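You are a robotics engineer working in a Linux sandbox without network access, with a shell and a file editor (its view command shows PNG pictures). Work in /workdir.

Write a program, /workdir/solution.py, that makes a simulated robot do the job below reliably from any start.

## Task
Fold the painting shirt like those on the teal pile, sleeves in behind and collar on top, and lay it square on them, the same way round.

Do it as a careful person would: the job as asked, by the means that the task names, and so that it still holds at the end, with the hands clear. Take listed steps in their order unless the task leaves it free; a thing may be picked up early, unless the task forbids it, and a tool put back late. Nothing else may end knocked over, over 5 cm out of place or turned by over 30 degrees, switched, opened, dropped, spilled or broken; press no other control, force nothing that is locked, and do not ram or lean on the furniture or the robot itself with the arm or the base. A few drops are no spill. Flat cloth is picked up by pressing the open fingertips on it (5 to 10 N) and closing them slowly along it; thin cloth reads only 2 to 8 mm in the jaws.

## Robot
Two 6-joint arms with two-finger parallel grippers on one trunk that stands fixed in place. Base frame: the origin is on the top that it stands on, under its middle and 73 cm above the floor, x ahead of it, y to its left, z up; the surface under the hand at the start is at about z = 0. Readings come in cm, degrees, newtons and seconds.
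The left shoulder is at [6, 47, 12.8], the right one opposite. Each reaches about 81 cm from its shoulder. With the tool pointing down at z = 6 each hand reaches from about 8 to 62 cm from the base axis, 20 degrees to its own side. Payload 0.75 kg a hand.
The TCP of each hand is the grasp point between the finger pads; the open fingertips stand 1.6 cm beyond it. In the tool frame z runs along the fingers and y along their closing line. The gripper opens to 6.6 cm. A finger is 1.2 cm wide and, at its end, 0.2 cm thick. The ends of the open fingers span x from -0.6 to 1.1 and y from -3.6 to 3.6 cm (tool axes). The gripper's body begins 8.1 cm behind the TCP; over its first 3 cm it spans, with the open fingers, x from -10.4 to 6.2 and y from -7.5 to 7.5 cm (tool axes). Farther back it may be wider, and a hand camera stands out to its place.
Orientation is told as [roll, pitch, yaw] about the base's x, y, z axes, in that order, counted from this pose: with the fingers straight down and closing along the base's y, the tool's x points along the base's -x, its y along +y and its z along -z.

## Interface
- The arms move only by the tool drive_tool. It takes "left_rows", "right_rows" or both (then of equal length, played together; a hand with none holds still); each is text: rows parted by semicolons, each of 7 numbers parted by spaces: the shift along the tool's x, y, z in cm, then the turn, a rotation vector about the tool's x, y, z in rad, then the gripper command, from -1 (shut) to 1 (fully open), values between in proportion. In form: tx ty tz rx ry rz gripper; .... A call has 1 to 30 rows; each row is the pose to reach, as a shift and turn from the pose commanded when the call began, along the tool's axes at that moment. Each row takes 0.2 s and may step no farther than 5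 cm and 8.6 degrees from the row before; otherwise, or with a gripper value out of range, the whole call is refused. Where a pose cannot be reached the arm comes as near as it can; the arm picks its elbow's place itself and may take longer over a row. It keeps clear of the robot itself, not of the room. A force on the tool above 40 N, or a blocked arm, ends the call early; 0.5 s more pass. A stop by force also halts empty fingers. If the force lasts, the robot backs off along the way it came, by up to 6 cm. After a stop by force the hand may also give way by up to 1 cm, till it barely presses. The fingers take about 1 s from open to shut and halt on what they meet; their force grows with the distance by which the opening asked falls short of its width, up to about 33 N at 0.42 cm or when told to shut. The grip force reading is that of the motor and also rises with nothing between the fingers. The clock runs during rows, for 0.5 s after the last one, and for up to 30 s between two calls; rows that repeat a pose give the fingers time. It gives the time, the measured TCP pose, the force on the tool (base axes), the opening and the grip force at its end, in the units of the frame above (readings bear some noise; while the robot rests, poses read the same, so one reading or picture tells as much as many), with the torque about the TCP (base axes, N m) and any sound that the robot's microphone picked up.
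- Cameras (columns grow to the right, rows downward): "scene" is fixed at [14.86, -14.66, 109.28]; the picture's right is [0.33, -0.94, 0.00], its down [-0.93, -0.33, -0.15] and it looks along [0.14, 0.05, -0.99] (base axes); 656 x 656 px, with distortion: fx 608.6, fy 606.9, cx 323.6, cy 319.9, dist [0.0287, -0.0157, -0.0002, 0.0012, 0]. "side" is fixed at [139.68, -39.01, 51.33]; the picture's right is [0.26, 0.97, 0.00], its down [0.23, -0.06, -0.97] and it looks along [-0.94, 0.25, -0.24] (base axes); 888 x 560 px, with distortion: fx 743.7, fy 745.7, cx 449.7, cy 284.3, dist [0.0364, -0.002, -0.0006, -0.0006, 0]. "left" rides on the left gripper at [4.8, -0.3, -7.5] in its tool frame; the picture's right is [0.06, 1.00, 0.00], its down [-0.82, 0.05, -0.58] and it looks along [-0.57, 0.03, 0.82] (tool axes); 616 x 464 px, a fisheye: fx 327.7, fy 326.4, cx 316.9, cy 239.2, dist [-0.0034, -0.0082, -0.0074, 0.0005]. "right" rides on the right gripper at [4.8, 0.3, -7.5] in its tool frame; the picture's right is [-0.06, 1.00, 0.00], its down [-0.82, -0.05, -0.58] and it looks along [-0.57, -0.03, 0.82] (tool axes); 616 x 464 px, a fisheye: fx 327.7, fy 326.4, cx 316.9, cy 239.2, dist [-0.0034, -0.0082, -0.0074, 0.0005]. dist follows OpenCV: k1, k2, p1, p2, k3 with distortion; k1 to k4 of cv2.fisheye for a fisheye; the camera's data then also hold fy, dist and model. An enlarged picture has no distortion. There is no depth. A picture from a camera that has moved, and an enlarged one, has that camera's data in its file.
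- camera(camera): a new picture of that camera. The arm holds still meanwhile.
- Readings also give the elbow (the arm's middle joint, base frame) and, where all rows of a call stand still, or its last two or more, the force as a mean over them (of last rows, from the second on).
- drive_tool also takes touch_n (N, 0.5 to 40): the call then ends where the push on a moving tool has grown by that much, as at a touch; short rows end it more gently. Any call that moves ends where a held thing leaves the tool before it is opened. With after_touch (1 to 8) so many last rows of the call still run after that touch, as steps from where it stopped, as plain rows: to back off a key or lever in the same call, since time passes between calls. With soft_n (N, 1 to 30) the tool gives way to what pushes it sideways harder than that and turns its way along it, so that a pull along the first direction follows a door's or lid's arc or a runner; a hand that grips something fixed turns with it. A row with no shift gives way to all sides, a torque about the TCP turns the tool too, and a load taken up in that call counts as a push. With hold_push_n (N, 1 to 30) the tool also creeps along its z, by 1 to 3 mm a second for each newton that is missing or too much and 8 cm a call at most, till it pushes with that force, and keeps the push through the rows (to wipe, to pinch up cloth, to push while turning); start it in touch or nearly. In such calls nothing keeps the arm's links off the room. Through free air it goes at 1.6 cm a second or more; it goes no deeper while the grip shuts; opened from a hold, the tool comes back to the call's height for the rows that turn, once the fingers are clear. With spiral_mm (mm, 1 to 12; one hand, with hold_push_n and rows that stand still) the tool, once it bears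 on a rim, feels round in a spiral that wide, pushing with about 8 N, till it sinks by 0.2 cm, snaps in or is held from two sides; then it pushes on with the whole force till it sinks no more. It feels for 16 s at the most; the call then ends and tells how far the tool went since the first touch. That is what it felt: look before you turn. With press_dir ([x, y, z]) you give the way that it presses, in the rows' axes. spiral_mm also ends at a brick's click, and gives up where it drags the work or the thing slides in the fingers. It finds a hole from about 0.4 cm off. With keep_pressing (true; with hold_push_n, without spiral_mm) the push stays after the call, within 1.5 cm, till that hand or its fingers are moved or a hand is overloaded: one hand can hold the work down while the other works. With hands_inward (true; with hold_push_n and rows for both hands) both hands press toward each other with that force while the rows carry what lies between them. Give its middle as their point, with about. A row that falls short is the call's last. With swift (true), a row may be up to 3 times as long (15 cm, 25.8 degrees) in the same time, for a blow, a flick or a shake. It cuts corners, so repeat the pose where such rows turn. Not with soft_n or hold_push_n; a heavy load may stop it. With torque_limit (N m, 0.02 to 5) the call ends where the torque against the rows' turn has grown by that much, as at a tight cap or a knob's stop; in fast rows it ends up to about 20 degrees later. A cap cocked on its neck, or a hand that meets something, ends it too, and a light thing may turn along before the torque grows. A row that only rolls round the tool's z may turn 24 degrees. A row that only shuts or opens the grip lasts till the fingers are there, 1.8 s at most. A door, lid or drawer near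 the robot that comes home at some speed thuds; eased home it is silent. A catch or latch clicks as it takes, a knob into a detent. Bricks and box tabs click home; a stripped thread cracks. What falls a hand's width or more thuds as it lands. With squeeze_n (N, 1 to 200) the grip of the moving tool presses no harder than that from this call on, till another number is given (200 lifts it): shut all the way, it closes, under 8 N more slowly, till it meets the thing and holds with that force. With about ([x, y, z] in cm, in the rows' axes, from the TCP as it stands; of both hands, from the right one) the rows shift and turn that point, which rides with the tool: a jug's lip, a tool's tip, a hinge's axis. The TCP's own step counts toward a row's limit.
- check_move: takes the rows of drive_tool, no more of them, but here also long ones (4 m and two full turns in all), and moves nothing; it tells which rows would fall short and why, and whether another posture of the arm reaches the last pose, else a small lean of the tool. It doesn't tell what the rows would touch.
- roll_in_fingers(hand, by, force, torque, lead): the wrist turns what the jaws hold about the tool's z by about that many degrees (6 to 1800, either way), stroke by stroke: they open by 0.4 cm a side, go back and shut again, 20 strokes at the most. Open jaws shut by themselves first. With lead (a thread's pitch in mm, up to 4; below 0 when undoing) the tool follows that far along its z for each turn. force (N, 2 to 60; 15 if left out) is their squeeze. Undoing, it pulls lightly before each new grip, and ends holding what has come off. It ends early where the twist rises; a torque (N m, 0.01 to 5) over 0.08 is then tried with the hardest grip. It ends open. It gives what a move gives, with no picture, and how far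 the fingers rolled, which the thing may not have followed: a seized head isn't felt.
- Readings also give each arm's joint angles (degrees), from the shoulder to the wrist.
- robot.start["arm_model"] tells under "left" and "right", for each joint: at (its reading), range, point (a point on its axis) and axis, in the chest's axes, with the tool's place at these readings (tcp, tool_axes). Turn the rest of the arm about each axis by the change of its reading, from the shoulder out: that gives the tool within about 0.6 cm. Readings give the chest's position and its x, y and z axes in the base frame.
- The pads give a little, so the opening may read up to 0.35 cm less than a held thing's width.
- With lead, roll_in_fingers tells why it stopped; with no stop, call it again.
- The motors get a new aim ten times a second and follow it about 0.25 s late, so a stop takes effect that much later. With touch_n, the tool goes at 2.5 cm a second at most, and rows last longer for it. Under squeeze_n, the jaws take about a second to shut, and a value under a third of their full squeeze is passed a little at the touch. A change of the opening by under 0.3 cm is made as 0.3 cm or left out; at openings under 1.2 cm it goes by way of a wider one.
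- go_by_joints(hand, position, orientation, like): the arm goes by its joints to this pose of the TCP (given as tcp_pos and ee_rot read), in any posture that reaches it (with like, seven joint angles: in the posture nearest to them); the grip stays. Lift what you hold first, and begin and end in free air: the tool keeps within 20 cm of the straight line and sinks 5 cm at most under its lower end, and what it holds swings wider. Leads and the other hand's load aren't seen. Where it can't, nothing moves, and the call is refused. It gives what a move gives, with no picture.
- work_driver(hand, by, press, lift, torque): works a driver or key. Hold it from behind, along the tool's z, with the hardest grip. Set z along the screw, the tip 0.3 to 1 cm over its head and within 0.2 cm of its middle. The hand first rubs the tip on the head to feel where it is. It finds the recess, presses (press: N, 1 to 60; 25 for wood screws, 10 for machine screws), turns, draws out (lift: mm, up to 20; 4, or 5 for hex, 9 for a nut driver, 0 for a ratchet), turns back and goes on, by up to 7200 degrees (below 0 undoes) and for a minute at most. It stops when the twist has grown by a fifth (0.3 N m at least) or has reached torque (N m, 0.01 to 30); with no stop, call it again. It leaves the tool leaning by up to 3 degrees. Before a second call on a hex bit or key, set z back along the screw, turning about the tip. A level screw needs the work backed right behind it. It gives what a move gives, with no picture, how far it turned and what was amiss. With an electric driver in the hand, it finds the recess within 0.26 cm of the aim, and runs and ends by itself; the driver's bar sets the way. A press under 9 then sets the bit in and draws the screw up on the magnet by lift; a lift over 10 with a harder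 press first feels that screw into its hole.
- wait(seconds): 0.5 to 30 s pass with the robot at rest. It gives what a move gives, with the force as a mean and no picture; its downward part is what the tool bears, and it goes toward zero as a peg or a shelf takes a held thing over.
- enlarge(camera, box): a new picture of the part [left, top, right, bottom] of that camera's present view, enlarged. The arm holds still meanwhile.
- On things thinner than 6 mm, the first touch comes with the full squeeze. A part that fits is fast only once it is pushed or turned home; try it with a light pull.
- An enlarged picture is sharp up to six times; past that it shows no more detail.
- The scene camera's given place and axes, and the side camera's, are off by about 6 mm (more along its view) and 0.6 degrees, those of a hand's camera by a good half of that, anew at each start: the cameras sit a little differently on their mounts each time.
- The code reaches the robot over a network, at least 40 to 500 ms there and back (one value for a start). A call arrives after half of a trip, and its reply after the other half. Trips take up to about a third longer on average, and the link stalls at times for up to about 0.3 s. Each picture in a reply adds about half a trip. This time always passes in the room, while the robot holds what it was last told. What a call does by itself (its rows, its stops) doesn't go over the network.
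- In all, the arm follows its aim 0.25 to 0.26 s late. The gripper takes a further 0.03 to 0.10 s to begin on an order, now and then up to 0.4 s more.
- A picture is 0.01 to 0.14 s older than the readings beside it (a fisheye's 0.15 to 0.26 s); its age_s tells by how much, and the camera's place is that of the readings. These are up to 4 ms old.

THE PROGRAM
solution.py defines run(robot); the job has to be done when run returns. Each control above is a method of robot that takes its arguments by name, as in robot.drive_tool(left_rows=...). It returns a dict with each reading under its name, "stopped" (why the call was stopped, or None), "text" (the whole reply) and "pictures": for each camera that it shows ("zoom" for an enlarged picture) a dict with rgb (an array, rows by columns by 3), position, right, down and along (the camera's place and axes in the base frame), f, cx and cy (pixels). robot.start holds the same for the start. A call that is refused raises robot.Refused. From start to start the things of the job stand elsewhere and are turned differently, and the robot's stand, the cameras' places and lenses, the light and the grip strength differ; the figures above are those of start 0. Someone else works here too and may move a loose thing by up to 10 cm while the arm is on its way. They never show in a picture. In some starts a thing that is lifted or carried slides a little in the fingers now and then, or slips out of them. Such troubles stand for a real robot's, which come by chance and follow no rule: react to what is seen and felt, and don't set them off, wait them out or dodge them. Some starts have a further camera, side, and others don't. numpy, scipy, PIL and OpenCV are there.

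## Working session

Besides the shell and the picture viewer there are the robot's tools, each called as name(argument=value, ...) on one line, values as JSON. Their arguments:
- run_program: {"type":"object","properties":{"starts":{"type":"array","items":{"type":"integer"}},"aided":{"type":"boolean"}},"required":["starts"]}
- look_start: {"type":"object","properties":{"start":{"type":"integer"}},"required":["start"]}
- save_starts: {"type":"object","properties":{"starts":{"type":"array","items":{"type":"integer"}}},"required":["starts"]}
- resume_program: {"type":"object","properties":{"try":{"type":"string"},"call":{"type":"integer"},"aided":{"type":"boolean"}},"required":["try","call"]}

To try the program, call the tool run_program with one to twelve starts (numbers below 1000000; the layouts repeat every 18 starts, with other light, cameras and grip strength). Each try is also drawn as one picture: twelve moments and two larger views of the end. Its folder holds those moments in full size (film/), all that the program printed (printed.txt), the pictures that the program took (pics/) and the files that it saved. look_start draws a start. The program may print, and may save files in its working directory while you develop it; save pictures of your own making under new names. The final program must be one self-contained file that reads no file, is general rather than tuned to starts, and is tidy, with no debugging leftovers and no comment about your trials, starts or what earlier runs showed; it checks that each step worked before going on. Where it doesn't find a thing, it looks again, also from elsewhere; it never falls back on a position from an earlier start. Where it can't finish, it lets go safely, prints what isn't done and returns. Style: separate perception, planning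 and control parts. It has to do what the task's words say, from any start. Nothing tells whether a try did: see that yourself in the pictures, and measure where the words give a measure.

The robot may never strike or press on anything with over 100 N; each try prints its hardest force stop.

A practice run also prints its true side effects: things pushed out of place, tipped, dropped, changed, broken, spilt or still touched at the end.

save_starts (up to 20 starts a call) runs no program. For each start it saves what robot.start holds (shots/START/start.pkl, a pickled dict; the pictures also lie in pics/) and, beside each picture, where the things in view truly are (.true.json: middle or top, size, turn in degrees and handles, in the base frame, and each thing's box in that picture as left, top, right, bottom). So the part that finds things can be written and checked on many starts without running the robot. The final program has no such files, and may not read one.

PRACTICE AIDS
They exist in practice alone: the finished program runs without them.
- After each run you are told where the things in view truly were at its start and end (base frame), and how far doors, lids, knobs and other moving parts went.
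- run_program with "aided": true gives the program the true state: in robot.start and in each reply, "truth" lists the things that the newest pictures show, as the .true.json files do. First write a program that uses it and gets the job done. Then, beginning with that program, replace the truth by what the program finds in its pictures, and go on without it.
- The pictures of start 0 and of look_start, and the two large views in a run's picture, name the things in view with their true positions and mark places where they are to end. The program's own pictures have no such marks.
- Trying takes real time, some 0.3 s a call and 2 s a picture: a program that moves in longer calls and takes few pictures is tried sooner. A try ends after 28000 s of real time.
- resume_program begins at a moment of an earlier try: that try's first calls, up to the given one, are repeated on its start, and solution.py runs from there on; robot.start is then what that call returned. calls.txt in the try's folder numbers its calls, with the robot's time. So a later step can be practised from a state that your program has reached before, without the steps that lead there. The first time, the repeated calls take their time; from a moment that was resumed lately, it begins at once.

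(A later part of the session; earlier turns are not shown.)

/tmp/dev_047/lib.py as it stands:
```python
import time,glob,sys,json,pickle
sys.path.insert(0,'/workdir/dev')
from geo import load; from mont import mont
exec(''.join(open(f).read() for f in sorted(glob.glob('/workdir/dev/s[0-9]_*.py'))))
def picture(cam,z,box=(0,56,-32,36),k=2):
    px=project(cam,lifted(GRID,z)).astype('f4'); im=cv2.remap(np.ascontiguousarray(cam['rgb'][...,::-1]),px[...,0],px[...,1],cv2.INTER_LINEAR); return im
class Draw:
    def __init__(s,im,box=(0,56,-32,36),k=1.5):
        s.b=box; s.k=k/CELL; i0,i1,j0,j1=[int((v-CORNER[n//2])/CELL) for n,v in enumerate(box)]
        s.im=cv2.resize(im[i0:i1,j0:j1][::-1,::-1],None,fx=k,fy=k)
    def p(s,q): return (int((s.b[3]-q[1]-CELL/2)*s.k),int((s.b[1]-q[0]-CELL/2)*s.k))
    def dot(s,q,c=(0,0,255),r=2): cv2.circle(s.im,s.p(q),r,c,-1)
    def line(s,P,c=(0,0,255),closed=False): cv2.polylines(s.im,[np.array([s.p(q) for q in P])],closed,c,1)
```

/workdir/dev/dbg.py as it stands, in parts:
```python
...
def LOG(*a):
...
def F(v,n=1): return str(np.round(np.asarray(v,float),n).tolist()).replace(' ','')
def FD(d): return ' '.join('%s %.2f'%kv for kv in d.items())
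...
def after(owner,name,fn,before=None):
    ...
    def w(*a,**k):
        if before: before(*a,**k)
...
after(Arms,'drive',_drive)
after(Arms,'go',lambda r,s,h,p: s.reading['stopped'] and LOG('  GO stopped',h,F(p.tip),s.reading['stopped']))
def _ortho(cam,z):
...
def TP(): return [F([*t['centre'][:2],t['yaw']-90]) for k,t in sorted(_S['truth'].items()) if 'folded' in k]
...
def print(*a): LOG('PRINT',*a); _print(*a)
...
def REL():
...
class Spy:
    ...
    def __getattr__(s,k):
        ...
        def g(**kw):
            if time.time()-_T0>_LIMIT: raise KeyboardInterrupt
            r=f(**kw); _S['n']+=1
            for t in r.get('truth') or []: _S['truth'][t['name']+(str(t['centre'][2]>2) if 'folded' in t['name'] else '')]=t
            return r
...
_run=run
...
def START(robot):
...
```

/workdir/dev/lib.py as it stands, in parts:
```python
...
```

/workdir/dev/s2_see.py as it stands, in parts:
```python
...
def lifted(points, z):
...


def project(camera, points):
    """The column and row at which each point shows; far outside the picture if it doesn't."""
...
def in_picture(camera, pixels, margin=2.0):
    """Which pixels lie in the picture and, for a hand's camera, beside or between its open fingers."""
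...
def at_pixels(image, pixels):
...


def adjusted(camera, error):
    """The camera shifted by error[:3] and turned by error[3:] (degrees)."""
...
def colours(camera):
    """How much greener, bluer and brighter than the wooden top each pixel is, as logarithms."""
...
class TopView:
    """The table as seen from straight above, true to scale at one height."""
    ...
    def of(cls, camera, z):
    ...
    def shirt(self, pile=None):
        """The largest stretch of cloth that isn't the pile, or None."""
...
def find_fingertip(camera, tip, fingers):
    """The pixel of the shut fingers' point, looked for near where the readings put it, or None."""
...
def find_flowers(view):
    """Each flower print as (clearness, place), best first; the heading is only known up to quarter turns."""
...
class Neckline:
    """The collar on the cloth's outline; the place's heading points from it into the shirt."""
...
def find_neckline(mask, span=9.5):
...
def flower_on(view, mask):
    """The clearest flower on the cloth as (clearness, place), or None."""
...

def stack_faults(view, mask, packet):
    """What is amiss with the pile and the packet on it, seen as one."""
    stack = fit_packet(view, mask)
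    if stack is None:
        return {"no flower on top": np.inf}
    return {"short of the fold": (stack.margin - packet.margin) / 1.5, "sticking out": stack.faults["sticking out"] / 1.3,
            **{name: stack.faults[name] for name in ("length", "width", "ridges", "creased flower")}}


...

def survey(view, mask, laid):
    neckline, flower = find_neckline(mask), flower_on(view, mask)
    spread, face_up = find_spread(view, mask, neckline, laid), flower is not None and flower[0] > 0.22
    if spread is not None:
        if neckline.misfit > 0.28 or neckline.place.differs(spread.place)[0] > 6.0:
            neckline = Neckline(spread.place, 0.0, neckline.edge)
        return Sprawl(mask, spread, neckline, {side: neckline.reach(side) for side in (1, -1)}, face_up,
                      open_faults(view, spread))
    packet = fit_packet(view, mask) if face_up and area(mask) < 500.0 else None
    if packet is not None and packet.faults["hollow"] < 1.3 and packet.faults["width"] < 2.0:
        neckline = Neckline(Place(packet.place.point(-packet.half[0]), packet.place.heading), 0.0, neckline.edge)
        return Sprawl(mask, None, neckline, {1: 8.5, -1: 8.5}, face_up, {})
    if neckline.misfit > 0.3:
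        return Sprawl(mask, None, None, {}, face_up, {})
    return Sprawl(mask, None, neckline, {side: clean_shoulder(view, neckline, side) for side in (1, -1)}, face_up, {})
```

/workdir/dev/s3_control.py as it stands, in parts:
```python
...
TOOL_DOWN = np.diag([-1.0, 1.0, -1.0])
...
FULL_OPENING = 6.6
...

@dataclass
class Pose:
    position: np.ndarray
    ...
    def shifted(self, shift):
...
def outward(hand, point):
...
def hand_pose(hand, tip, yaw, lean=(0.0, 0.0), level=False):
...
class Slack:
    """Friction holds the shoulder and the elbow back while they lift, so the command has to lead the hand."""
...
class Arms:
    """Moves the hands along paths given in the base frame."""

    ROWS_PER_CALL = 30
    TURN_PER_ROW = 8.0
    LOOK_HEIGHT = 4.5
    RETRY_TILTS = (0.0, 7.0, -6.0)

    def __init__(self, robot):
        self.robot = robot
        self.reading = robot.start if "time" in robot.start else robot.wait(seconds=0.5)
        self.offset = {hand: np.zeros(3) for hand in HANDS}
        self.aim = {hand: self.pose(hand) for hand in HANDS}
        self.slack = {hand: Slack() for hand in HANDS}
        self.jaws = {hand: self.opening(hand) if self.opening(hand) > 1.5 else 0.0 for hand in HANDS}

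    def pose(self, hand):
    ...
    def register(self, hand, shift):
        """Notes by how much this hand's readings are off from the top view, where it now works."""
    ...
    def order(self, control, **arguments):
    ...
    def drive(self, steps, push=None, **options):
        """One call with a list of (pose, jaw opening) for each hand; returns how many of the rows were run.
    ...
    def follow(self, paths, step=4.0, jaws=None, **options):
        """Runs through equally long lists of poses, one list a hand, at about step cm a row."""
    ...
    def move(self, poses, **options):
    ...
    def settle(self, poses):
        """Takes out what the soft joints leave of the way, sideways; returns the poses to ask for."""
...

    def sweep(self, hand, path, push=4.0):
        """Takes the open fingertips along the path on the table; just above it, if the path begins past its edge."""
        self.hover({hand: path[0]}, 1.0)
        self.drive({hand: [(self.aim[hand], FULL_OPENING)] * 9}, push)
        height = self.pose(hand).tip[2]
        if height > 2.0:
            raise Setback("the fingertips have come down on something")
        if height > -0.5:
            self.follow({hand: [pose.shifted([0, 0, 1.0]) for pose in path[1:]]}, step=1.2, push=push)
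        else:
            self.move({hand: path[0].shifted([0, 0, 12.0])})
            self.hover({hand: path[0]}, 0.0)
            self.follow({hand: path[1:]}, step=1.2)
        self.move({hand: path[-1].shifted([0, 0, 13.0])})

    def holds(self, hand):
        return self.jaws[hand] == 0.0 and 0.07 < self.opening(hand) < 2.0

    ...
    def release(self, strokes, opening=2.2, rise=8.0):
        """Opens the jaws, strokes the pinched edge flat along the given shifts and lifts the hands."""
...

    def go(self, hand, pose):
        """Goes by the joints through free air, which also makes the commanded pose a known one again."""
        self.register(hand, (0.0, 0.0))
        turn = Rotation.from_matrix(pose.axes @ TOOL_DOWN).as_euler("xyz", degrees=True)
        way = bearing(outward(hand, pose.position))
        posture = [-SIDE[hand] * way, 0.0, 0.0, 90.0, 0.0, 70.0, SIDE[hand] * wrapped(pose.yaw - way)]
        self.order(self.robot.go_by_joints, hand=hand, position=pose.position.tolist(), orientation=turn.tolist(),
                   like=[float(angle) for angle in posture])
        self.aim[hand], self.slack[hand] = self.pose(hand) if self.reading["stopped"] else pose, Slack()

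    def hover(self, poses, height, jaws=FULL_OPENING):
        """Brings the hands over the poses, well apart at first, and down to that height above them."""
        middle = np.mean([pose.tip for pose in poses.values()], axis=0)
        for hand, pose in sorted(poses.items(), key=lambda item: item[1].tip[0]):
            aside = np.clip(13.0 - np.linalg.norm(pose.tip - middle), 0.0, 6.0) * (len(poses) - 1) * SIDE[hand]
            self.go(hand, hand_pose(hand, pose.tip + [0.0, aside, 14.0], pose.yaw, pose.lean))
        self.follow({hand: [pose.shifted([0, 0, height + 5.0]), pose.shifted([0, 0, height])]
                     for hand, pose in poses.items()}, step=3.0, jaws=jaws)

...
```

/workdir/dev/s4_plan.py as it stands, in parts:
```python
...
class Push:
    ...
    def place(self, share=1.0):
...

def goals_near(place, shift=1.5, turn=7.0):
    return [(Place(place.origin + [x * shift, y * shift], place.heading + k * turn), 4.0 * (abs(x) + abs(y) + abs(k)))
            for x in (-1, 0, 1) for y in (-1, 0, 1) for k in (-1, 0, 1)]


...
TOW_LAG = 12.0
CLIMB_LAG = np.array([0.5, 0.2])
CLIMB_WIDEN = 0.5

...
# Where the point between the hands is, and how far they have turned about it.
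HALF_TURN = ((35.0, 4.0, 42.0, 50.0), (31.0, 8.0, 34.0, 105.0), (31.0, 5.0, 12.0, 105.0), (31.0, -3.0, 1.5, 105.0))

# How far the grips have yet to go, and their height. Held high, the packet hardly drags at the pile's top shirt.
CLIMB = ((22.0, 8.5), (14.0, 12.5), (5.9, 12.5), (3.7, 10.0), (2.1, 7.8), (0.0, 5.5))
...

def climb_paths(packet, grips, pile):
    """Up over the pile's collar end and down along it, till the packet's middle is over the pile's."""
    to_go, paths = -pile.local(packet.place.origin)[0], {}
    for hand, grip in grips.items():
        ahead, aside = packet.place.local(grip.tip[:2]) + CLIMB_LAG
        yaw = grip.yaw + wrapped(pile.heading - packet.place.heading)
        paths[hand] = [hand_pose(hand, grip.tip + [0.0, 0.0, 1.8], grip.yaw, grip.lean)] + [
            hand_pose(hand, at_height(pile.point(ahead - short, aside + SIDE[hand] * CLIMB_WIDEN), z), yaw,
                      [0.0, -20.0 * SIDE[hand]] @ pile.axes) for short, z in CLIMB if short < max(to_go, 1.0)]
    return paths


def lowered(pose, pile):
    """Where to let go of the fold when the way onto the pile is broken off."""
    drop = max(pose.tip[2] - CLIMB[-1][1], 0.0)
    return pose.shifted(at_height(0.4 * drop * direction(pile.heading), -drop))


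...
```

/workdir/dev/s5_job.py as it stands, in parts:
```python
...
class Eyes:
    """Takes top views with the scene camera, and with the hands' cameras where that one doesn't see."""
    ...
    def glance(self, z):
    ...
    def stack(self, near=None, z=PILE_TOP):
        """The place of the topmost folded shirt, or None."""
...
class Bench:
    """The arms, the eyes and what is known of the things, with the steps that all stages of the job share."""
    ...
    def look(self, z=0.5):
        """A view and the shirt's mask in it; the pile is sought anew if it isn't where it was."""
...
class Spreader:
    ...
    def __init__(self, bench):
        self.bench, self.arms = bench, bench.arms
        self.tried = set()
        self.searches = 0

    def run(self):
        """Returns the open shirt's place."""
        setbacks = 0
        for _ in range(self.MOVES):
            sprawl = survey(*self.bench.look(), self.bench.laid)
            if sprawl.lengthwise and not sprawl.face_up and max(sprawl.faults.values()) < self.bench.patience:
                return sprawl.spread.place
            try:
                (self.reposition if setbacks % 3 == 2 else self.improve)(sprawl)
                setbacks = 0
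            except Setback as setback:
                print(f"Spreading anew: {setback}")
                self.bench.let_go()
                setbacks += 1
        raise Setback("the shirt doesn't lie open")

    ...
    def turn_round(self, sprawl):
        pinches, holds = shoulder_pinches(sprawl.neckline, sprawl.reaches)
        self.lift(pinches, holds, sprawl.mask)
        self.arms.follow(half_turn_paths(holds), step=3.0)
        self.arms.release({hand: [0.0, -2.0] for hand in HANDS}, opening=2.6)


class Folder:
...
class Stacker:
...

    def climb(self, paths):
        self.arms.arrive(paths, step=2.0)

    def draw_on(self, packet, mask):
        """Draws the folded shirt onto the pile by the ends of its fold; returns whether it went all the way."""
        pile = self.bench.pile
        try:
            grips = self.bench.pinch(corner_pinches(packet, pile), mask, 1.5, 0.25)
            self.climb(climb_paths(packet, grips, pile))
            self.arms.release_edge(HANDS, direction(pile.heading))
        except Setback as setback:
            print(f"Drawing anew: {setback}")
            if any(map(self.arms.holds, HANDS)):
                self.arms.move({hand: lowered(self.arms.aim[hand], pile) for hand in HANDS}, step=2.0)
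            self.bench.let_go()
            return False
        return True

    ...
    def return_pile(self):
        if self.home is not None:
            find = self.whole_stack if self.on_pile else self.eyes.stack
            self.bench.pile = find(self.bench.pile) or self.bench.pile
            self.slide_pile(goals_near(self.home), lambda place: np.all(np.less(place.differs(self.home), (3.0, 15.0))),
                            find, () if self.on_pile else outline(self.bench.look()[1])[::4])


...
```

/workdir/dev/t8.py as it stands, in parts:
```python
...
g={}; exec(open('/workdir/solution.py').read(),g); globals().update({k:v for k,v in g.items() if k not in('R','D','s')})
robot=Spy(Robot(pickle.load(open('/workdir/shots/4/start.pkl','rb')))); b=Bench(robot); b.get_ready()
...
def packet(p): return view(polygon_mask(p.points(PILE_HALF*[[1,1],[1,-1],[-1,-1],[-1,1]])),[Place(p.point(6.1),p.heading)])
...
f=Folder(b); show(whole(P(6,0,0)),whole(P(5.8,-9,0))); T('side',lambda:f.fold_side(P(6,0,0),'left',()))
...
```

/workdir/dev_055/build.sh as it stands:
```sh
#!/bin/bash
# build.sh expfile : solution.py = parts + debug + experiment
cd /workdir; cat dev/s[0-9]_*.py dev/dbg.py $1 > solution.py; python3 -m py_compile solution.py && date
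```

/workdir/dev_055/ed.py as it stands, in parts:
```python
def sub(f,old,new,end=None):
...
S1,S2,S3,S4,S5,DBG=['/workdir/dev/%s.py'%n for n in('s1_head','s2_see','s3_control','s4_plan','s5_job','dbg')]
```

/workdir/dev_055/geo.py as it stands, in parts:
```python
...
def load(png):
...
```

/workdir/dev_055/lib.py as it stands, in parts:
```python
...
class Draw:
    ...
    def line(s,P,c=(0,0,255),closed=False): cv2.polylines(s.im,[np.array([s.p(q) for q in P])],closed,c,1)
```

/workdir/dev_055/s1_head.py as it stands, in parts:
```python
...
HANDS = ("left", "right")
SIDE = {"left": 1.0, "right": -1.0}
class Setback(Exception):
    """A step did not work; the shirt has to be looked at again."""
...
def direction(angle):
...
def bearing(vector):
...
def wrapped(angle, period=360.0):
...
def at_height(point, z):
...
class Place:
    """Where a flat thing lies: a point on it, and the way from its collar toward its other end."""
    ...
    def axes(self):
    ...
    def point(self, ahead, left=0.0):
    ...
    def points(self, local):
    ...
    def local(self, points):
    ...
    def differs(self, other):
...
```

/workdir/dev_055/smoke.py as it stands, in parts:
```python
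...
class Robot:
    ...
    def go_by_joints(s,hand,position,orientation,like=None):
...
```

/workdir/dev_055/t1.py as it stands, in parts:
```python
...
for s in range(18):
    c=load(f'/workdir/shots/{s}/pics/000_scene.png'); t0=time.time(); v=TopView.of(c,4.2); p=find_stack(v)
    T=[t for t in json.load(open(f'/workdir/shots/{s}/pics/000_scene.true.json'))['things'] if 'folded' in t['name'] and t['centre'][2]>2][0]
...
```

View /workdir/dev/m1.png

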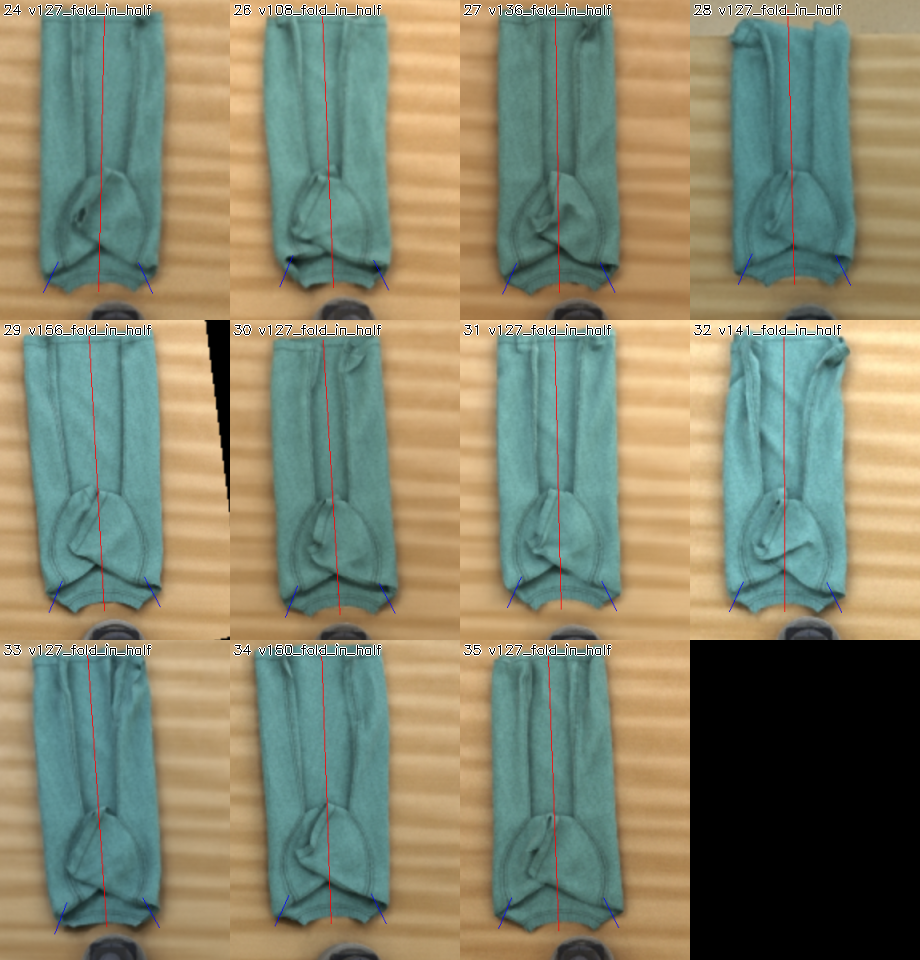

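```bash
cd /workdir; cp -r dev dev_057; cat dev/ed.py; cat > /tmp/e.py <<'E'
import sys; sys.path.insert(0,'/workdir/dev')
from ed import *
sub(S3,'    def sweep(self','''    def sweep(self, hand, path):
        """Takes the open fingertips along the path just clear of the table, which they feel for at its start."""
        self.hover({hand: path[0]}, 1.0)
        self.drive({hand: [(self.aim[hand], FULL_OPENING)] * 9}, 3.0)
        height = self.pose(hand).tip[2]
        if height > 2.0:
            raise Setback("the fingertips have come down on something")
        self.move({hand: path[0].shifted([0, 0, 11.0])})
        if height > -0.5:
            path = [pose.shifted([0, 0, height + self.CLEARANCE - pose.tip[2]]) for pose in path]
        self.hover({hand: path[0]}, 0.0)
        self.follow({hand: path[1:]}, step=1.2)
        self.move({hand: path[-1].shifted([0, 0, 13.0])})

''','    def holds(self')
sub(S3,'    LOOK_HEIGHT = 4.5\n','    LOOK_HEIGHT = 4.5\n    CLEARANCE = 0.4\n')
sub(S3,'    def go(self','''    def go_by_joints(self, hand, pose):
        """Goes through free air, which also makes the commanded pose a known one again."""
        turn = Rotation.from_matrix(pose.axes @ TOOL_DOWN).as_euler("xyz", degrees=True)
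        way = bearing(outward(hand, pose.position))
        posture = [-SIDE[hand] * way, 0.0, 0.0, 90.0, 0.0, 70.0, SIDE[hand] * wrapped(pose.yaw - way)]
        self.order(self.robot.go_by_joints, hand=hand, position=pose.position.tolist(), orientation=turn.tolist(),
                   like=[float(angle) for angle in posture])
        self.aim[hand], self.slack[hand] = self.pose(hand) if self.reading["stopped"] else pose, Slack()

    def go(self, hand, pose):
        """Goes by the joints; where the robot finds no way, it first edges nearer in a straight line."""
        self.register(hand, (0.0, 0.0))
        for _ in range(3):
            try:
                return self.go_by_joints(hand, pose)
            except Setback:
                self.move({hand: self.aim[hand].shifted(0.35 * (pose.tip - self.aim[hand].tip) + [0.0, 0.0, 3.0])})
        return self.go_by_joints(hand, pose)

''','    def hover(self')
sub(S4,'def climb_paths(','''def climb_poses(packet, grips, goal, short, z):
    """The hands at that height, with the packet's middle so far short of the goal."""
    poses = {}
    for hand, grip in grips.items():
        tip = goal.points(packet.place.local(grip.tip[:2]) + [-CLIMB_STRETCH - short, SIDE[hand] * CLIMB_WIDEN])
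        poses[hand] = hand_pose(hand, at_height(tip, z), grip.yaw + wrapped(goal.heading - packet.place.heading),
                                [0.0, -20.0 * SIDE[hand]] @ goal.axes)
    return poses


''','def lowered(')
sub(S4,'CLIMB_LAG = np.array([0.5, 0.2])\n','CLIMB_STRETCH = 0.5\nFLOWER_LAG = 0.9\n')
sub(S4,"# How far the grips have yet","""# How far the packet has yet to go, the grips' height and, where it is looked at, the flower's.
# Held high, the packet hardly drags at the pile's top shirt.
CLIMB = ((22.0, 8.5, None), (14.0, 12.5, None), (5.9, 12.5, 9.5), (3.7, 10.0, None), (2.1, 7.8, 7.1), (0.0, 5.5, None))


""",'@dataclass\nclass Pinch')
sub(S2,'def stack_faults(','''def flower_miss(view, expected):
    """The way from the flower that lies near the expected point to this point; none if there is no such flower."""
    misses = (expected - flower.origin for _, flower in find_flowers(view))
    return next((miss for miss in misses if np.linalg.norm(miss) < 3.5), np.zeros(2))


def stack_faults(''')
sub(S5,'    def climb(self, paths)','''    def climb(self, packet, grips):
        """Takes the fold up and along the pile; toward the end, the flower shows by how much the way is off."""
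        goal = pile = self.bench.pile
        flower, to_go = packet.place.local(packet.flower.origin), -pile.local(packet.place.origin)[0]
        poses = {hand: grip.shifted([0, 0, 1.8]) for hand, grip in grips.items()}
        self.arms.move(poses, step=2.0)
        for short, z, flower_z in (stage for stage in CLIMB if stage[0] < max(to_go, 1.0)):
            poses = climb_poses(packet, grips, goal, short, z)
            self.arms.move(poses, step=2.0)
            if flower_z is not None:
                miss = flower_miss(self.eyes.glance(flower_z), pile.points(flower - [short + FLOWER_LAG, 0.0]))
                goal = Place(goal.origin + miss, goal.heading)
        self.arms.move(self.arms.settle(poses))

''','    def draw_on(')
sub(S5,'self.climb(climb_paths(packet, grips, pile))','self.climb(packet, grips)')
sub(S5,'np.less(place.differs(self.home), (3.0, 15.0))','np.less(place.differs(self.home), (2.6, 15.0))')
sub(S4,'def goals_near(place, shift=1.5,','def goals_near(place, shift=1.1,')
# collar hint
sub(S2,'def survey(view, mask, laid):\n    neckline, flower = find_neckline(mask), flower_on(view, mask)\n','''def survey(view, mask, laid, collar=None):
    """What the view tells; collar is where that has just been set down, if it has."""
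    neckline, flower = find_neckline(mask), flower_on(view, mask)
    if collar is not None and (neckline.misfit > 0.3 or neckline.place.differs(collar)[0] > 6.0):
        neckline = Neckline(collar, 0.0, neckline.edge)
''')
sub(S5,'''        setbacks = 0
        for _ in range(self.MOVES):
            sprawl = survey(*self.bench.look(), self.bench.laid)
''','''        setbacks = 0
        for _ in range(self.MOVES):
            sprawl, self.collar = survey(*self.bench.look(), self.bench.laid, self.collar), None
''')
sub(S5,'        self.searches = 0\n','        self.searches = 0\n        self.collar = None\n')
sub(S5,"        self.arms.release({hand: [0.0, -2.0] for hand in HANDS}, opening=2.6)\n","        self.arms.release({hand: [0.0, -2.0] for hand in HANDS}, opening=2.6)\n        self.collar = TURNED_COLLAR\n")
sub(S4,"(31.0, -3.0, 1.5, 105.0))\n","(31.0, -3.0, 1.5, 105.0))\nTURNED_COLLAR = Place(np.array([30.0, -7.0]), 75.0)\n")
E
python3 /tmp/e.py; cat > dev/exp.py <<'E'
def experiment(robot):
    s=START(robot); g=globals()
    if s%2: g['CLIMB']=((22,10.,None),(14,15.,None),(8.4,15.,None))+CLIMB[2:]
    Arms.CLEARANCE=(0.25,0.5)[s//2%2]
    def check(self,faults,what):
        n=max(faults,key=faults.get); LOG('CHECK',what,FD(faults))
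        if faults[n]>(1.1 if 'side' in what else 1.3 if 'on the pile' not in what else 3): raise Setback(f"{what} ({n})")
    Bench.check=check
    LOG('VARIANT',s,CLIMB,Arms.CLEARANCE); _run(robot)
E
cat >> dev/dbg.py <<'E'
after(None,'flower_miss',lambda r,v,e: LOG('MISS',F(r),F([c for c,_ in find_flowers(v)],2),TP(),REL()))
E
sed -i "s/^after(Arms,'go',lambda/after(Arms,'go_by_joints',lambda/" dev/dbg.py
python3 - <<'E'
import re
s=open('/workdir/dev/dbg.py').read()
s=s.replace("            r=f(**kw); _S['n']+=1\n","            try: r=f(**kw)\n            except s.Refused as e: LOG('REFUSED',k,kw.get('hand'),F(kw.get('position',0)),e); raise\n            _S['n']+=1\n")
open('/workdir/dev/dbg.py','w').write(s)
E
dev/build.sh dev/exp.py && N=150 python3 dev/smoke.py | tail -5; python3 dev/t8.py | tail -8; cd dev; for k in 1 2; do python3 t9.py $k | tail -22 | cut -c1-200; done
```

```text
def sub(f,old,new,end=None):
    s=open(f).read()
    if end: old=s[s.index(old):s.index(end,s.index(old))]
    assert s.count(old)==1,(f,old,s.count(old))
    open(f,'w').write(s.replace(old,new))
def tail(f,start,new):
    s=open(f).read(); open(f,'w').write(s[:s.index(start)]+new)
S1,S2,S3,S4,S5,DBG=['/workdir/dev/%s.py'%n for n in('s1_head','s2_see','s3_control','s4_plan','s5_job','dbg')]
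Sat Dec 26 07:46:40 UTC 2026
KeyboardInterrupt

PRINT EXC KeyboardInterrupt()
END #181 real 3
EXC KeyboardInterrupt()
side Place(origin=array([5.8, 0. ]), heading=4.0)
half None
towed
dock None
Place(origin=array([38.88289188,  2.74562904]), heading=np.float64(28.02965027086919))
climb None
undo SETBACK there is no way to slide the pile
Place(origin=array([38.88289188,  2.74562904]), heading=np.float64(28.02965027086919)) Place(origin=array([32.1706184, 36.9199842]), heading=np.float64(-1.082262765713125))
0 [34. 48. 14.] l20 w-90 l20 t-23 | l20 w-90 l27 t38 [39.  3. 31.] <<>> r28 w90 l22 t-41 | l20 w90 l24 t21
1 [31. 48. -8.] l20 w-90 l26 t20 | l20 w-90 l22 t11 [38.  3. 28.] <<>> r20 w90 l15 t-18 | r35 w90 l4 t5 | l20 w90 l28 t-24
2 [ 31.  43. -12.] l20 w-90 l22 t21 | l20 w-90 l9 t27 | l20 w-90 l6 t11 | l20 w-90 l8 t-18 [39.  4. 21.] <<>> r35 w90 l18 t0 | l15 w90 l23 t-25
3 [39. 35. -6.] l20 w-90 l14 t-8 | l20 w-90 l19 t46 | r28 w90 l6 t7 [36.  8. 39.] <<>> r20 w90 l15 t-63 | l20 w90 l14 t23
4 [31. 38. -2.] l20 w-90 l16 t14 | l20 w-90 l20 t17 [40.  4. 33.] <<>> r20 w90 l15 t-18 | r35 w90 l4 t5 | l15 w90 l20 t-19
5 [ 28.  35. -10.] l20 w-90 l24 t43 | l20 w-90 l11 t-7 [40.  5. 32.] <<>> r35 w90 l22 t-14 | l20 w90 l9 t-17
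6 [41. 52.  9.] l20 w-90 l24 t-29 | l20 w-90 l27 t51 [38.  5. 26.] <<>> r28 w90 l20 t-47 | l20 w90 l29 t29
7 [32. 36. -8.] l20 w-90 l15 t15 | l20 w-90 l22 t21 [39.  2. 31.] <<>> r20 w90 l16 t-20 | l15 w90 l19 t-19
8 [38. 41.  4.] l20 w-90 l16 t-20 | l20 w-90 l21 t49 [39.  7. 30.] <<>> r20 w90 l16 t-40 | l20 w90 l18 t9
9 [ 39.  51. -24.] l20 w-90 l28 t31 | l20 w-90 l21 t21 [41.  7. 30.] <<>> r28 w90 l14 t-16 | r35 w90 l3 t0 | l15 w90 l31 t-25 | l15 w-180 l5 t-1
10 [32. 46.  2.] l20 w-90 l27 t11 | l20 w-90 l18 t14 [41.  3. 27.] <<>> r20 w90 l16 t-20 | r35 w90 l3 t0 | l20 w90 l25 t3
11 [32. 39. 20.] l20 w-90 l15 t-18 | l20 w-90 l25 t29 [39.  1. 26.] <<>> r20 w90 l21 t-25 | l20 w90 l18 t10
12 [ 34.  43. -25.] l20 w-90 l28 t51 | l20 w-90 l14 t3 [42.  4. 29.] <<>> r35 w90 l21 t-13 | l20 w90 l20 t-33
13 [30. 40. -8.] l20 w-90 l17 t18 | l15 w-90 l3 t2 | l15 w-90 l20 t11 | r20 w90 l9 t5 | l20 w-90 l4 t16 | l20 w-90 l5 t-19 [38.  5. 37.] <<>> r20 w90 l14 t-16 | r20 w90 l8 t-14 | l20 w90 l17 t-18
14 [35. 39. 14.] l20 w-90 l15 t-27 | l20 w-90 l22 t48 | r28 w90 l6 t7 [35.  8. 42.] <<>> r20 w90 l14 t-57 | l20 w90 l20 t21
15 [ 34.  38. -22.] l20 w-90 l17 t24 | l20 w-90 l21 t30 [37.  4. 26.] <<>> r20 w90 l15 t-9 | l15 w90 l20 t-36
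16 [31. 41.  4.] l20 w-90 l19 t11 | l20 w-90 l18 t16 [38.  6. 30.] <<>> r28 w90 l18 t-22 | l20 w90 l19 t-8
17 [36. 46. -1.] l20 w-90 l26 t0 | l20 w-90 l20 t26 [40.  4. 34.] <<>> r20 w90 l20 t-35 | l20 w90 l25 t-11 | l20 w-90 l9 t-32 | l20 w90 l11 t30
0 [34. 48. 14.] l20 w-90 l18 t-22 | l20 w-90 l28 t30 [39.  4. 28.] <<>> r20 w90 l18 t-32 | l20 w90 l27 t20
1 [31. 48. -8.] l20 w-90 l27 t18 | l20 w-90 l9 t22 | l20 w-90 l6 t11 | l20 w-90 l10 t-18 [40.  2. 17.] <<>> r35 w90 l21 t0 | l20 w90 l27 t-17
2 [ 31.  43. -12.] l20 w-90 l21 t22 | l20 w-90 l21 t22 | r35 w90 l14 t8 | l20 w-90 l6 t7 | l20 w-90 l3 t5 | l20 w-90 l7 t-19 [39.  5. 30.] <<>> r28 w90 l15 t-9 | r35 w90 l3 t0 | l20 w90 l23 t-33
3 [39. 35. -6.] l20 w-90 l14 t-8 | l20 w-90 l18 t44 [40.  4. 33.] <<>> r20 w90 l20 t-47 | l20 w90 l14 t12
4 [31. 38. -2.] l20 w-90 l16 t14 | l20 w-90 l24 t10 [42.  3. 28.] <<>> r28 w90 l18 t-11 | l15 w90 l19 t-8 | l20 w-180 l3 t-5
5 [ 28.  35. -10.] l20 w-90 l21 t38 (3s) | l20 w-90 l9 t38 | l20 w-90 l8 t-33 [40.  4. 29.] <<>> r35 w90 l15 t0 (8s) | r35 w90 l3 t-2 | r35 w90 l4 t-3 | l20 w90 l15 t-19
6 [41. 52.  9.] l20 w-90 l24 t-29 | l20 w-90 l29 t48 [40.  3. 31.] <<>> r28 w90 l21 t-50 | l20 w90 l30 t29
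7 [32. 36. -8.] l20 w-90 l12 t15 | l20 w-90 l21 t26 [39.  7. 30.] <<>> r28 w90 l14 t-8 | r28 w90 l9 t-27 | l20 w90 l10 t-11
8 [38. 41.  4.] l20 w-90 l15 t-27 | l20 w-90 l22 t55 [39.  8. 34.] <<>> r28 w90 l16 t-50 | l20 w90 l18 t22
9 [ 39.  51. -24.] l20 w-90 l30 t29 | l20 w-90 l21 t25 [40.  3. 31.] <<>> r35 w90 l27 t-32 | l20 w90 l23 t-16
10 [32. 46.  2.] l20 w-90 l25 t14 | l20 w-90 l21 t15 [41.  2. 26.] <<>> r20 w90 l18 t-11 | l15 w90 l28 t-22 | l20 w-180 l3 t3
11 [32. 39. 20.] l20 w-90 l16 t-20 | l20 w-90 l21 t30 [42.  4. 29.] <<>> r28 w90 l18 t-22 | l15 w90 l19 t14
12 [ 34.  43. -25.] l20 w-90 l20 t28 | l20 w-90 l4 t3 (6s) | l20 w-90 l20 t21 | r20 w90 l21 t-25 | l15 w-90 l14 t32 | l20 w-90 l8 t-9 [38.  5. 37.] <<>> r20 w90 l14 t-16 | r35 w90 l15 t-27 | l20 w90 l
13 [30. 40. -8.] l20 w-90 l17 t19 | l20 w-90 l22 t24 | r35 w90 l8 t9 | l20 w-90 l9 t-11 [39.  4. 33.] <<>> r20 w90 l15 t-18 | r20 w90 l3 t-4 | l15 w90 l23 t-27
14 [35. 39. 14.] l20 w-90 l14 t-24 | l20 w-90 l24 t43 [39.  5. 26.] <<>> r20 w90 l16 t-30 | l20 w90 l18 t21
15 [ 34.  38. -22.] l20 w-90 l16 t23 | l20 w-90 l19 t34 [35.  7. 34.] <<>> r20 w90 l10 t-25 | l15 w90 l23 t-34
16 [31. 41.  4.] l20 w-90 l22 t11 | l20 w-90 l19 t11 [41.  5. 34.] <<>> r20 w90 l16 t-20 | l15 w90 l23 t-21
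17 [36. 46. -1.] l20 w-90 l24 t0 | l20 w-90 l21 t39 [39.  4. 35.] <<>> r28 w90 l22 t-41 | l20 w90 l22 t3
```

```bash
cd /workdir/dev; cat > t14.py <<'E'
from lib import *
ims=[]
for s in range(38):
    cam=load(f'/workdir/shots/{s}/pics/000_scene.png'); st=np.arange(10,-10,-0.125); near=np.stack(np.meshgrid(st,st,indexing='ij'),-1)
    px=project(cam,lifted(near,0.5)).astype('f4'); im=cv2.remap(np.ascontiguousarray(cam['rgb'][...,::-1]),px[...,0],px[...,1],cv2.INTER_LINEAR)
    cv2.circle(im,(80,80),36,(0,0,255),1); cv2.putText(im,str(s),(2,12),0,.45,(255,255,255),1); ims.append(im)
while len(ims)%8: ims.append(0*ims[0])
cv2.imwrite('m1.png',np.vstack([np.hstack(ims[i:i+8]) for i in range(0,len(ims),8)]))
E
python3 t14.py
```

```text
(no output)
```

View /workdir/dev/m1.png

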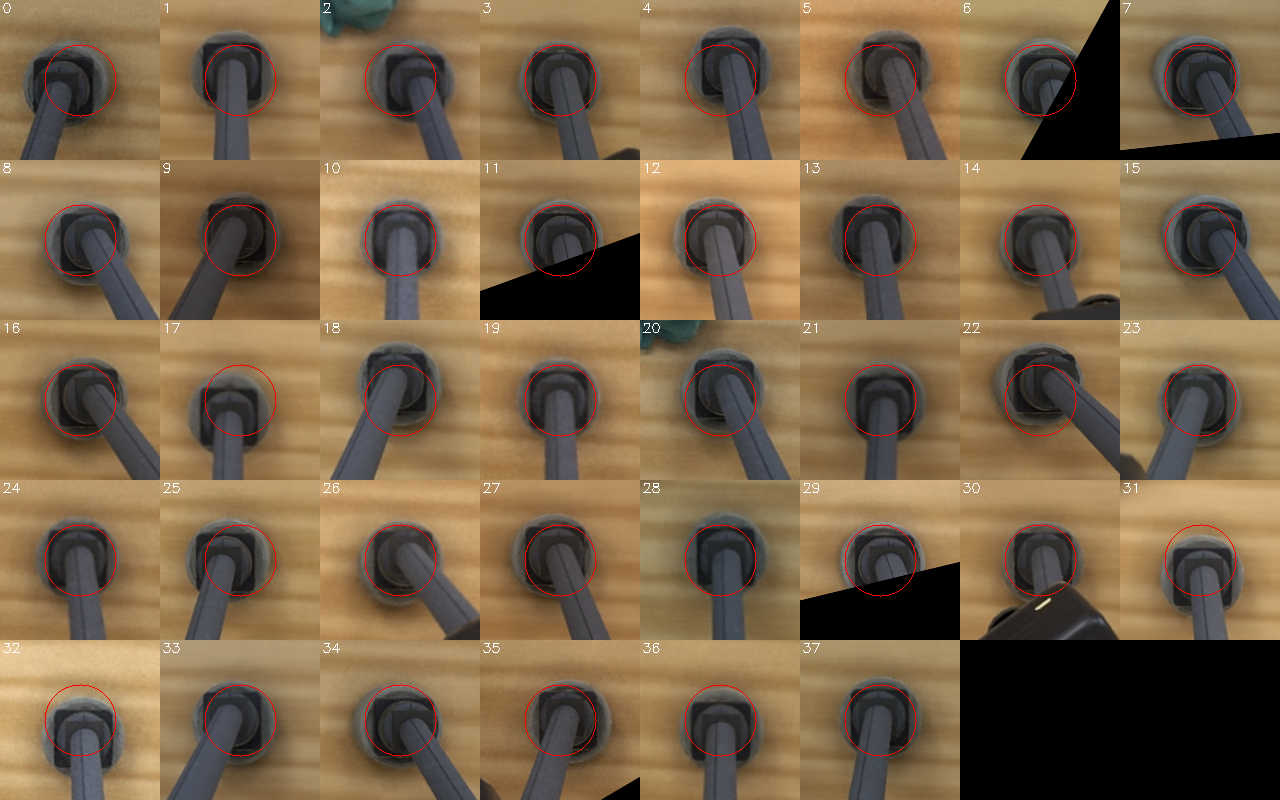

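```bash
cd /workdir/dev; cat > t15.py <<'E'
from lib import *
import re,ast,os
def find_mast(camera,R=5.0):
    steps = np.arange(-4.0, 4.01, 0.1)
    middles = np.stack(np.meshgrid(steps, steps, indexing="ij"), axis=-1).reshape(-1, 1, 2)
    rim = direction(np.arange(-100.0, 101.0, 5.0)).T
    inner, outer = (project(camera, lifted(middles + radius * rim, 0.5)) for radius in (R-0.3, R+0.3))
    grey = np.clip(colours(camera)[1], 0.0, 0.4)
    contrast = np.mean((at_pixels(grey, inner) - at_pixels(grey, outer)) * in_picture(camera, outer), axis=1)
    return middles[np.argmax(contrast),0],contrast.max()
def solve(camera,tips,pixels,sig,prior=(0.5,0.5,0.8),rot=.5):
    def misfit(error):
        return np.concatenate([((project(adjusted(camera, error), tips) - pixels)/sig[:,None]).ravel(), error[:3] / prior, error[3:] / rot])
    return optimize.least_squares(misfit, np.zeros(6), loss="soft_l1", f_scale=2.0).x
D=[]
if not os.path.exists('/tmp/cal.pkl'):
  for d in sorted(glob.glob('/workdir/runs/05[57]_start*')):
    L=open(d+'/log.txt').read(); raw=np.array(ast.literal_eval(re.search(r'raw (\S+)',L)[1]))
    P=sorted(glob.glob(d+'/pics/*_scene.png')); tips=[]
    for p,places in zip(P[1:3],Eyes.SHOWN_TIPS):
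        cam=load(p)
        for h,t in places.items():
            way=outward(h,t); pose=hand_pose(h,t,bearing(way),70*way); tip=pose.tip+.25*pose.axes[:,0]
            if find_fingertip(cam,tip,pose.axes[:,2]) is not None: tips.append(tip)
    if len(tips)!=len(raw): print('skip',d); continue
    tips=np.array(tips); pix=project(cam,tips)+raw
    V=[v for v in sorted(glob.glob(d+'/v*.png')) if 'laid' not in v]; gt=[]
    st=re.findall(r"^stack (\[.*?\]) true \['.*?', '(.*?)'\]",L,re.M); err=np.array(ast.literal_eval(re.search(r'calib \d+ (\S+)',L)[1]))
    seen=set()
    for e,t in st:
        e,t=ast.literal_eval(e),ast.literal_eval(t)
        fl=Place(np.array(e[:2]),e[2]).point(6.1); px=project(adjusted(cam,err),at_height(fl,4.2))
        k=(round(t[0]/5),round(t[1]/5))
        if in_picture(cam,px,25) and k not in seen: seen.add(k); gt.append((px,at_height(Place(np.array(t[:2]),t[2]).point(6.1),4.2)))
    m=[find_mast(load(P[3]),R) for R in (4.6,4.8,5.0,5.2)]
    print(d[-11:],[(np.round(a,1).tolist(),round(b,2)) for a,b in m],len(gt))
    D.append((d,{k:v for k,v in cam.items()}|{'rgb':None},tips,pix,m,gt))
  pickle.dump(D,open('/tmp/cal.pkl','wb'))
D=pickle.load(open('/tmp/cal.pkl','rb'))
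def back(cam,px,z,g):
    return optimize.least_squares(lambda p: project(cam,at_height(p,z))-px,g).x
for name,st,sm in (('none',1e6,1e6),('old',2,1e6),('mast',1e6,1),('both2',2,.7),('both3',3,.7),('both4',4,.7),('both6',6,.7)):
  for ri in (1,2):
    E=[];M=[]
    for d,cam,tips,pix,m,gt in D:
        mp=project(cam,at_height(m[ri][0],.5))
        e=solve(cam,np.vstack([tips,[0,0,.5]]),np.vstack([pix,mp]),np.array([st]*len(tips)+[sm])); c=adjusted(cam,e)
        E+=[[*(back(c,px,4.2,t[:2])-t[:2]),t[1]] for px,t in gt]; M.append(back(c,mp,.5,np.zeros(2)))
    E=np.array(E); near=E[:,2]<20
    print(name,ri,'dock',near.sum(),E[near,:2].mean(0).round(2),E[near,:2].std(0).round(2),'far',(~near).sum(),E[~near,:2].mean(0).round(2),E[~near,:2].std(0).round(2),'mast',np.mean(M,0).round(2),np.std(M,0).round(2))
E
rm -f /tmp/cal.pkl; python3 t15.py | sed 's/np.float64//g'
```

```text
/055_start0 [([0.5, 1.2], np.float32(0.23)), ([0.3, 1.3], np.float32(0.25)), ([0.1, 1.4], np.float32(0.28)), ([-0.1, 1.6], np.float32(0.31))] 6
/055_start1 [([1.8, 1.1], np.float32(0.24)), ([1.6, 1.0], np.float32(0.28)), ([1.3, 1.0], np.float32(0.32)), ([1.1, 0.9], np.float32(0.33))] 4
055_start10 [([0.9, -0.2], np.float32(0.22)), ([0.7, -0.2], np.float32(0.25)), ([0.4, -0.2], np.float32(0.28)), ([0.1, -0.2], np.float32(0.29))] 1
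055_start11 [([0.7, 0.3], np.float32(0.26)), ([0.6, 0.1], np.float32(0.3)), ([0.3, -0.1], np.float32(0.35)), ([0.1, 0.0], np.float32(0.38))] 4
/055_start2 [([0.7, -1.0], np.float32(0.23)), ([0.5, -1.1], np.float32(0.25)), ([0.3, -1.3], np.float32(0.27)), ([0.1, -1.3], np.float32(0.29))] 6
/055_start3 [([0.6, -0.1], np.float32(0.25)), ([0.4, 0.0], np.float32(0.3)), ([0.1, 0.1], np.float32(0.35)), ([-0.1, 0.1], np.float32(0.38))] 3
/055_start4 [([2.4, -1.1], np.float32(0.25)), ([2.2, -1.2], np.float32(0.3)), ([2.0, -1.2], np.float32(0.35)), ([1.7, -1.2], np.float32(0.36))] 6
/055_start5 [([1.9, -1.5], np.float32(0.23)), ([1.7, -1.3], np.float32(0.27)), ([1.5, -1.2], np.float32(0.32)), ([1.2, -1.2], np.float32(0.35))] 1
/055_start6 [([0.9, -0.2], np.float32(0.27)), ([0.6, -0.3], np.float32(0.29)), ([0.4, -0.4], np.float32(0.29)), ([0.2, -0.5], np.float32(0.28))] 5
/055_start7 [([1.2, 1.1], np.float32(0.24)), ([1.1, 0.9], np.float32(0.26)), ([0.9, 0.7], np.float32(0.28)), ([0.7, 0.5], np.float32(0.34))] 3
/055_start8 [([0.4, -1.1], np.float32(0.21)), ([0.2, -1.0], np.float32(0.24)), ([-0.1, -0.9], np.float32(0.28)), ([-0.3, -0.9], np.float32(0.32))] 1
/055_start9 [([1.5, 0.5], np.float32(0.24)), ([1.3, 0.3], np.float32(0.27)), ([1.1, 0.2], np.float32(0.32)), ([0.9, 0.1], np.float32(0.35))] 3
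057_start24 [([1.0, 0.6], np.float32(0.23)), ([0.7, 0.5], np.float32(0.26)), ([0.5, 0.4], np.float32(0.31)), ([0.2, 0.4], np.float32(0.33))] 5
057_start25 [([0.9, 1.1], np.float32(0.25)), ([0.7, 1.3], np.float32(0.27)), ([0.5, 1.4], np.float32(0.31)), ([0.2, 1.5], np.float32(0.35))] 0
057_start26 [([0.6, -0.1], np.float32(0.2)), ([0.4, -0.2], np.float32(0.23)), ([0.1, -0.1], np.float32(0.26)), ([-0.1, -0.1], np.float32(0.29))] 4
057_start27 [([1.3, 0.5], np.float32(0.23)), ([1.2, 0.8], np.float32(0.26)), ([1.0, 0.9], np.float32(0.3)), ([0.7, 0.9], np.float32(0.36))] 3
057_start28 [([1.6, -0.7], np.float32(0.22)), ([1.4, -0.7], np.float32(0.25)), ([1.1, -0.7], np.float32(0.28)), ([0.9, -0.7], np.float32(0.28))] 2
057_start29 [([0.3, -0.7], np.float32(0.24)), ([0.2, -0.5], np.float32(0.27)), ([0.0, -0.3], np.float32(0.32)), ([-0.3, -0.2], np.float32(0.38))] 1
057_start30 [([0.4, -0.1], np.float32(0.26)), ([0.2, -0.3], np.float32(0.31)), ([-0.1, -0.3], np.float32(0.36)), ([-0.3, -0.3], np.float32(0.35))] 6
057_start31 [([-1.2, -0.1], np.float32(0.25)), ([-1.4, -0.2], np.float32(0.29)), ([-1.7, -0.2], np.float32(0.35)), ([-1.9, -0.2], np.float32(0.38))] 2
057_start32 [([-1.4, -0.3], np.float32(0.25)), ([-1.6, -0.3], np.float32(0.3)), ([-1.9, -0.3], np.float32(0.34)), ([-2.2, -0.3], np.float32(0.35))] 3
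057_start33 [([0.5, 1.0], np.float32(0.25)), ([0.3, 0.9], np.float32(0.29)), ([0.0, 0.8], np.float32(0.33)), ([-0.2, 0.8], np.float32(0.36))] 3
057_start34 [([-0.1, -0.5], np.float32(0.2)), ([-0.2, -0.3], np.float32(0.21)), ([-0.3, -0.1], np.float32(0.22)), ([-0.5, 0.1], np.float32(0.25))] 2
057_start35 [([0.7, -1.1], np.float32(0.26)), ([0.5, -1.1], np.float32(0.3)), ([0.2, -1.1], np.float32(0.36)), ([0.0, -1.1], np.float32(0.39))] 3
none 1 dock 23 [0.03 0.05] [0.81 0.84] far 54 [-0.21 -0.27] [0.95 0.93] mast [ 0.57 -0.07] [0.84 0.78]
none 2 dock 23 [0.03 0.05] [0.81 0.84] far 54 [-0.21 -0.27] [0.95 0.93] mast [ 0.32 -0.06] [0.85 0.78]
old 1 dock 23 [-0.05 -0.16] [0.63 0.42] far 54 [-0.3  -0.49] [0.65 0.61] mast [ 0.6  -0.29] [0.59 0.63]
old 2 dock 23 [-0.05 -0.16] [0.63 0.42] far 54 [-0.3  -0.49] [0.65 0.61] mast [ 0.36 -0.29] [0.59 0.64]
mast 1 dock 23 [-0.72 -0.1 ] [0.47 0.32] far 54 [-0.85 -0.21] [0.53 0.55] mast [ 0.01 -0.  ] [0.02 0.02]
mast 2 dock 23 [-0.47 -0.07] [0.44 0.29] far 54 [-0.59 -0.16] [0.49 0.48] mast [ 0.01 -0.  ] [0.02 0.02]
both2 1 dock 23 [-0.24 -0.05] [0.58 0.38] far 54 [-0.33 -0.14] [0.65 0.54] mast [ 0.05 -0.02] [0.05 0.06]
both2 2 dock 23 [-0.16 -0.08] [0.57 0.37] far 54 [-0.24 -0.24] [0.64 0.52] mast [ 0.02 -0.02] [0.05 0.06]
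both3 1 dock 23 [-0.36 -0.06] [0.47 0.35] far 54 [-0.44 -0.17] [0.56 0.47] mast [ 0.04 -0.02] [0.05 0.04]
both3 2 dock 23 [-0.24 -0.08] [0.46 0.33] far 54 [-0.32 -0.23] [0.54 0.44] mast [ 0.02 -0.02] [0.05 0.04]
both4 1 dock 23 [-0.47 -0.07] [0.4  0.33] far 54 [-0.55 -0.19] [0.52 0.44] mast [ 0.03 -0.01] [0.04 0.03]
both4 2 dock 23 [-0.32 -0.07] [0.38 0.3 ] far 54 [-0.39 -0.23] [0.48 0.4 ] mast [ 0.02 -0.01] [0.04 0.03]
both6 1 dock 23 [-0.59 -0.07] [0.39 0.31] far 54 [-0.68 -0.21] [0.49 0.45] mast [ 0.02 -0.01] [0.03 0.02]
both6 2 dock 23 [-0.39 -0.07] [0.36 0.28] far 54 [-0.47 -0.21] [0.44 0.4 ] mast [ 0.01 -0.01] [0.03 0.02]
```

```bash
cd /workdir/dev; cat ../shots/0/pics/000_scene.true.json | head -c 600; echo; cat > t16.py <<'E'
from lib import *
def find_mast(camera,R,arc,grey):
    steps = np.arange(-4.0, 4.01, 0.1)
    middles = np.stack(np.meshgrid(steps, steps, indexing="ij"), axis=-1).reshape(-1, 1, 2)
    rim = direction(np.arange(-arc, arc+1, 5.0)).T
    inner, outer = (project(camera, lifted(middles + radius * rim, 0.5)) for radius in (R-0.3, R+0.3))
    contrast = np.mean((at_pixels(grey, inner) - at_pixels(grey, outer)) * in_picture(camera, outer), axis=1)
    return middles[np.argmax(contrast),0],contrast.max()
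def solve(camera,m):
    px=project(camera,at_height(m,.5))
    return optimize.least_squares(lambda e: np.concatenate([project(adjusted(camera,e),[0,0,.5])-px,e[:3]/[.5,.5,.8],e[3:]/.5]),np.zeros(6)).x
def fl(cam,t):
    f=[p.origin-t for c,p in find_flowers(TopView.of(cam,4.2)) if c>.35]; return f[0] if f else None
res={}
for s in range(38):
    cam=load(f'/workdir/shots/{s}/pics/000_scene.png'); grey=np.clip(colours(cam)[1],0,.4)
    T=[t for t in json.load(open(f'/workdir/shots/{s}/pics/000_scene.true.json')) if 'folded' in t['name'] and t['centre'][2]>2]
    t=T and Place(np.array(T[0]['centre'][:2]),T[0]['yaw']-90).point(6.1)
    ok=len(T) and fl(cam,t) is not None
    if ok: res.setdefault('none',[]).append([*fl(cam,t),0,0,0])
    for R,arc in ((5.2,100),(5.4,100),(5.6,100),(5.2,175),(5.4,175)):
        m,c=find_mast(cam,R,arc,grey); e=fl(adjusted(cam,solve(cam,m)),t) if ok else None
        res.setdefault((R,arc),[]).append([*(e if e is not None else [np.nan]*2),c,*m])
for k,v in res.items():
    v=np.array(v); print(k,np.isfinite(v[:,0]).sum(),np.nanmean(v,0).round(2),np.nanstd(v,0).round(2),'min c %.2f'%v[:,2].min(),np.nanmax(np.abs(v[:,:2]),0).round(2))
print(np.abs(np.array(res[5.2,100])-np.array(res[5.2,175]))[:,3:].max(1).round(1))
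E
python3 t16.py
```

```text
{"time_s": 0.0, "things": [{"name": "teal painting shirt", "centre": [31.2, 23.9, 3.2], "corners": [[41.8, 21.7, 0.2], [22.1, 32.0, 0.4], [20.2, 26.7, 0.4], [38.4, 13.4, 0.8]], "top_z": 11.1, "own_corners": [[23.6, 21.7, 0.1], [30.5, 24.1, 0.1], [38.2, 15.3, 0.1], [24.2, 30.2, 0.1]], "lies_open": 0.2, "neck": [39.9, 23.5, 0.5], "box": [86, 203, 215, 309]}, {"name": "folded teal shirt", "centre": [34.0, 47.7, 3.1], "size": [18.9, 22.9, 2.1], "yaw": 104.0, "tilt": 0, "foot_top_z": [2.1, 4.2], "box": [-17, 133, 79, 257]}, {"name": "folded teal shirt", "centre": [33.0, 46.5, 1.0], "size": [18.9, 2Traceback (most recent call last):
  File "/workdir/dev/t16.py", line 17, in <module>
    T=[t for t in json.load(open(f'/workdir/shots/{s}/pics/000_scene.true.json')) if 'folded' in t['name'] and t['centre'][2]>2]
                                                                                                 ~^^^^^^^^
TypeError: string indices must be integers, not 'str'
```

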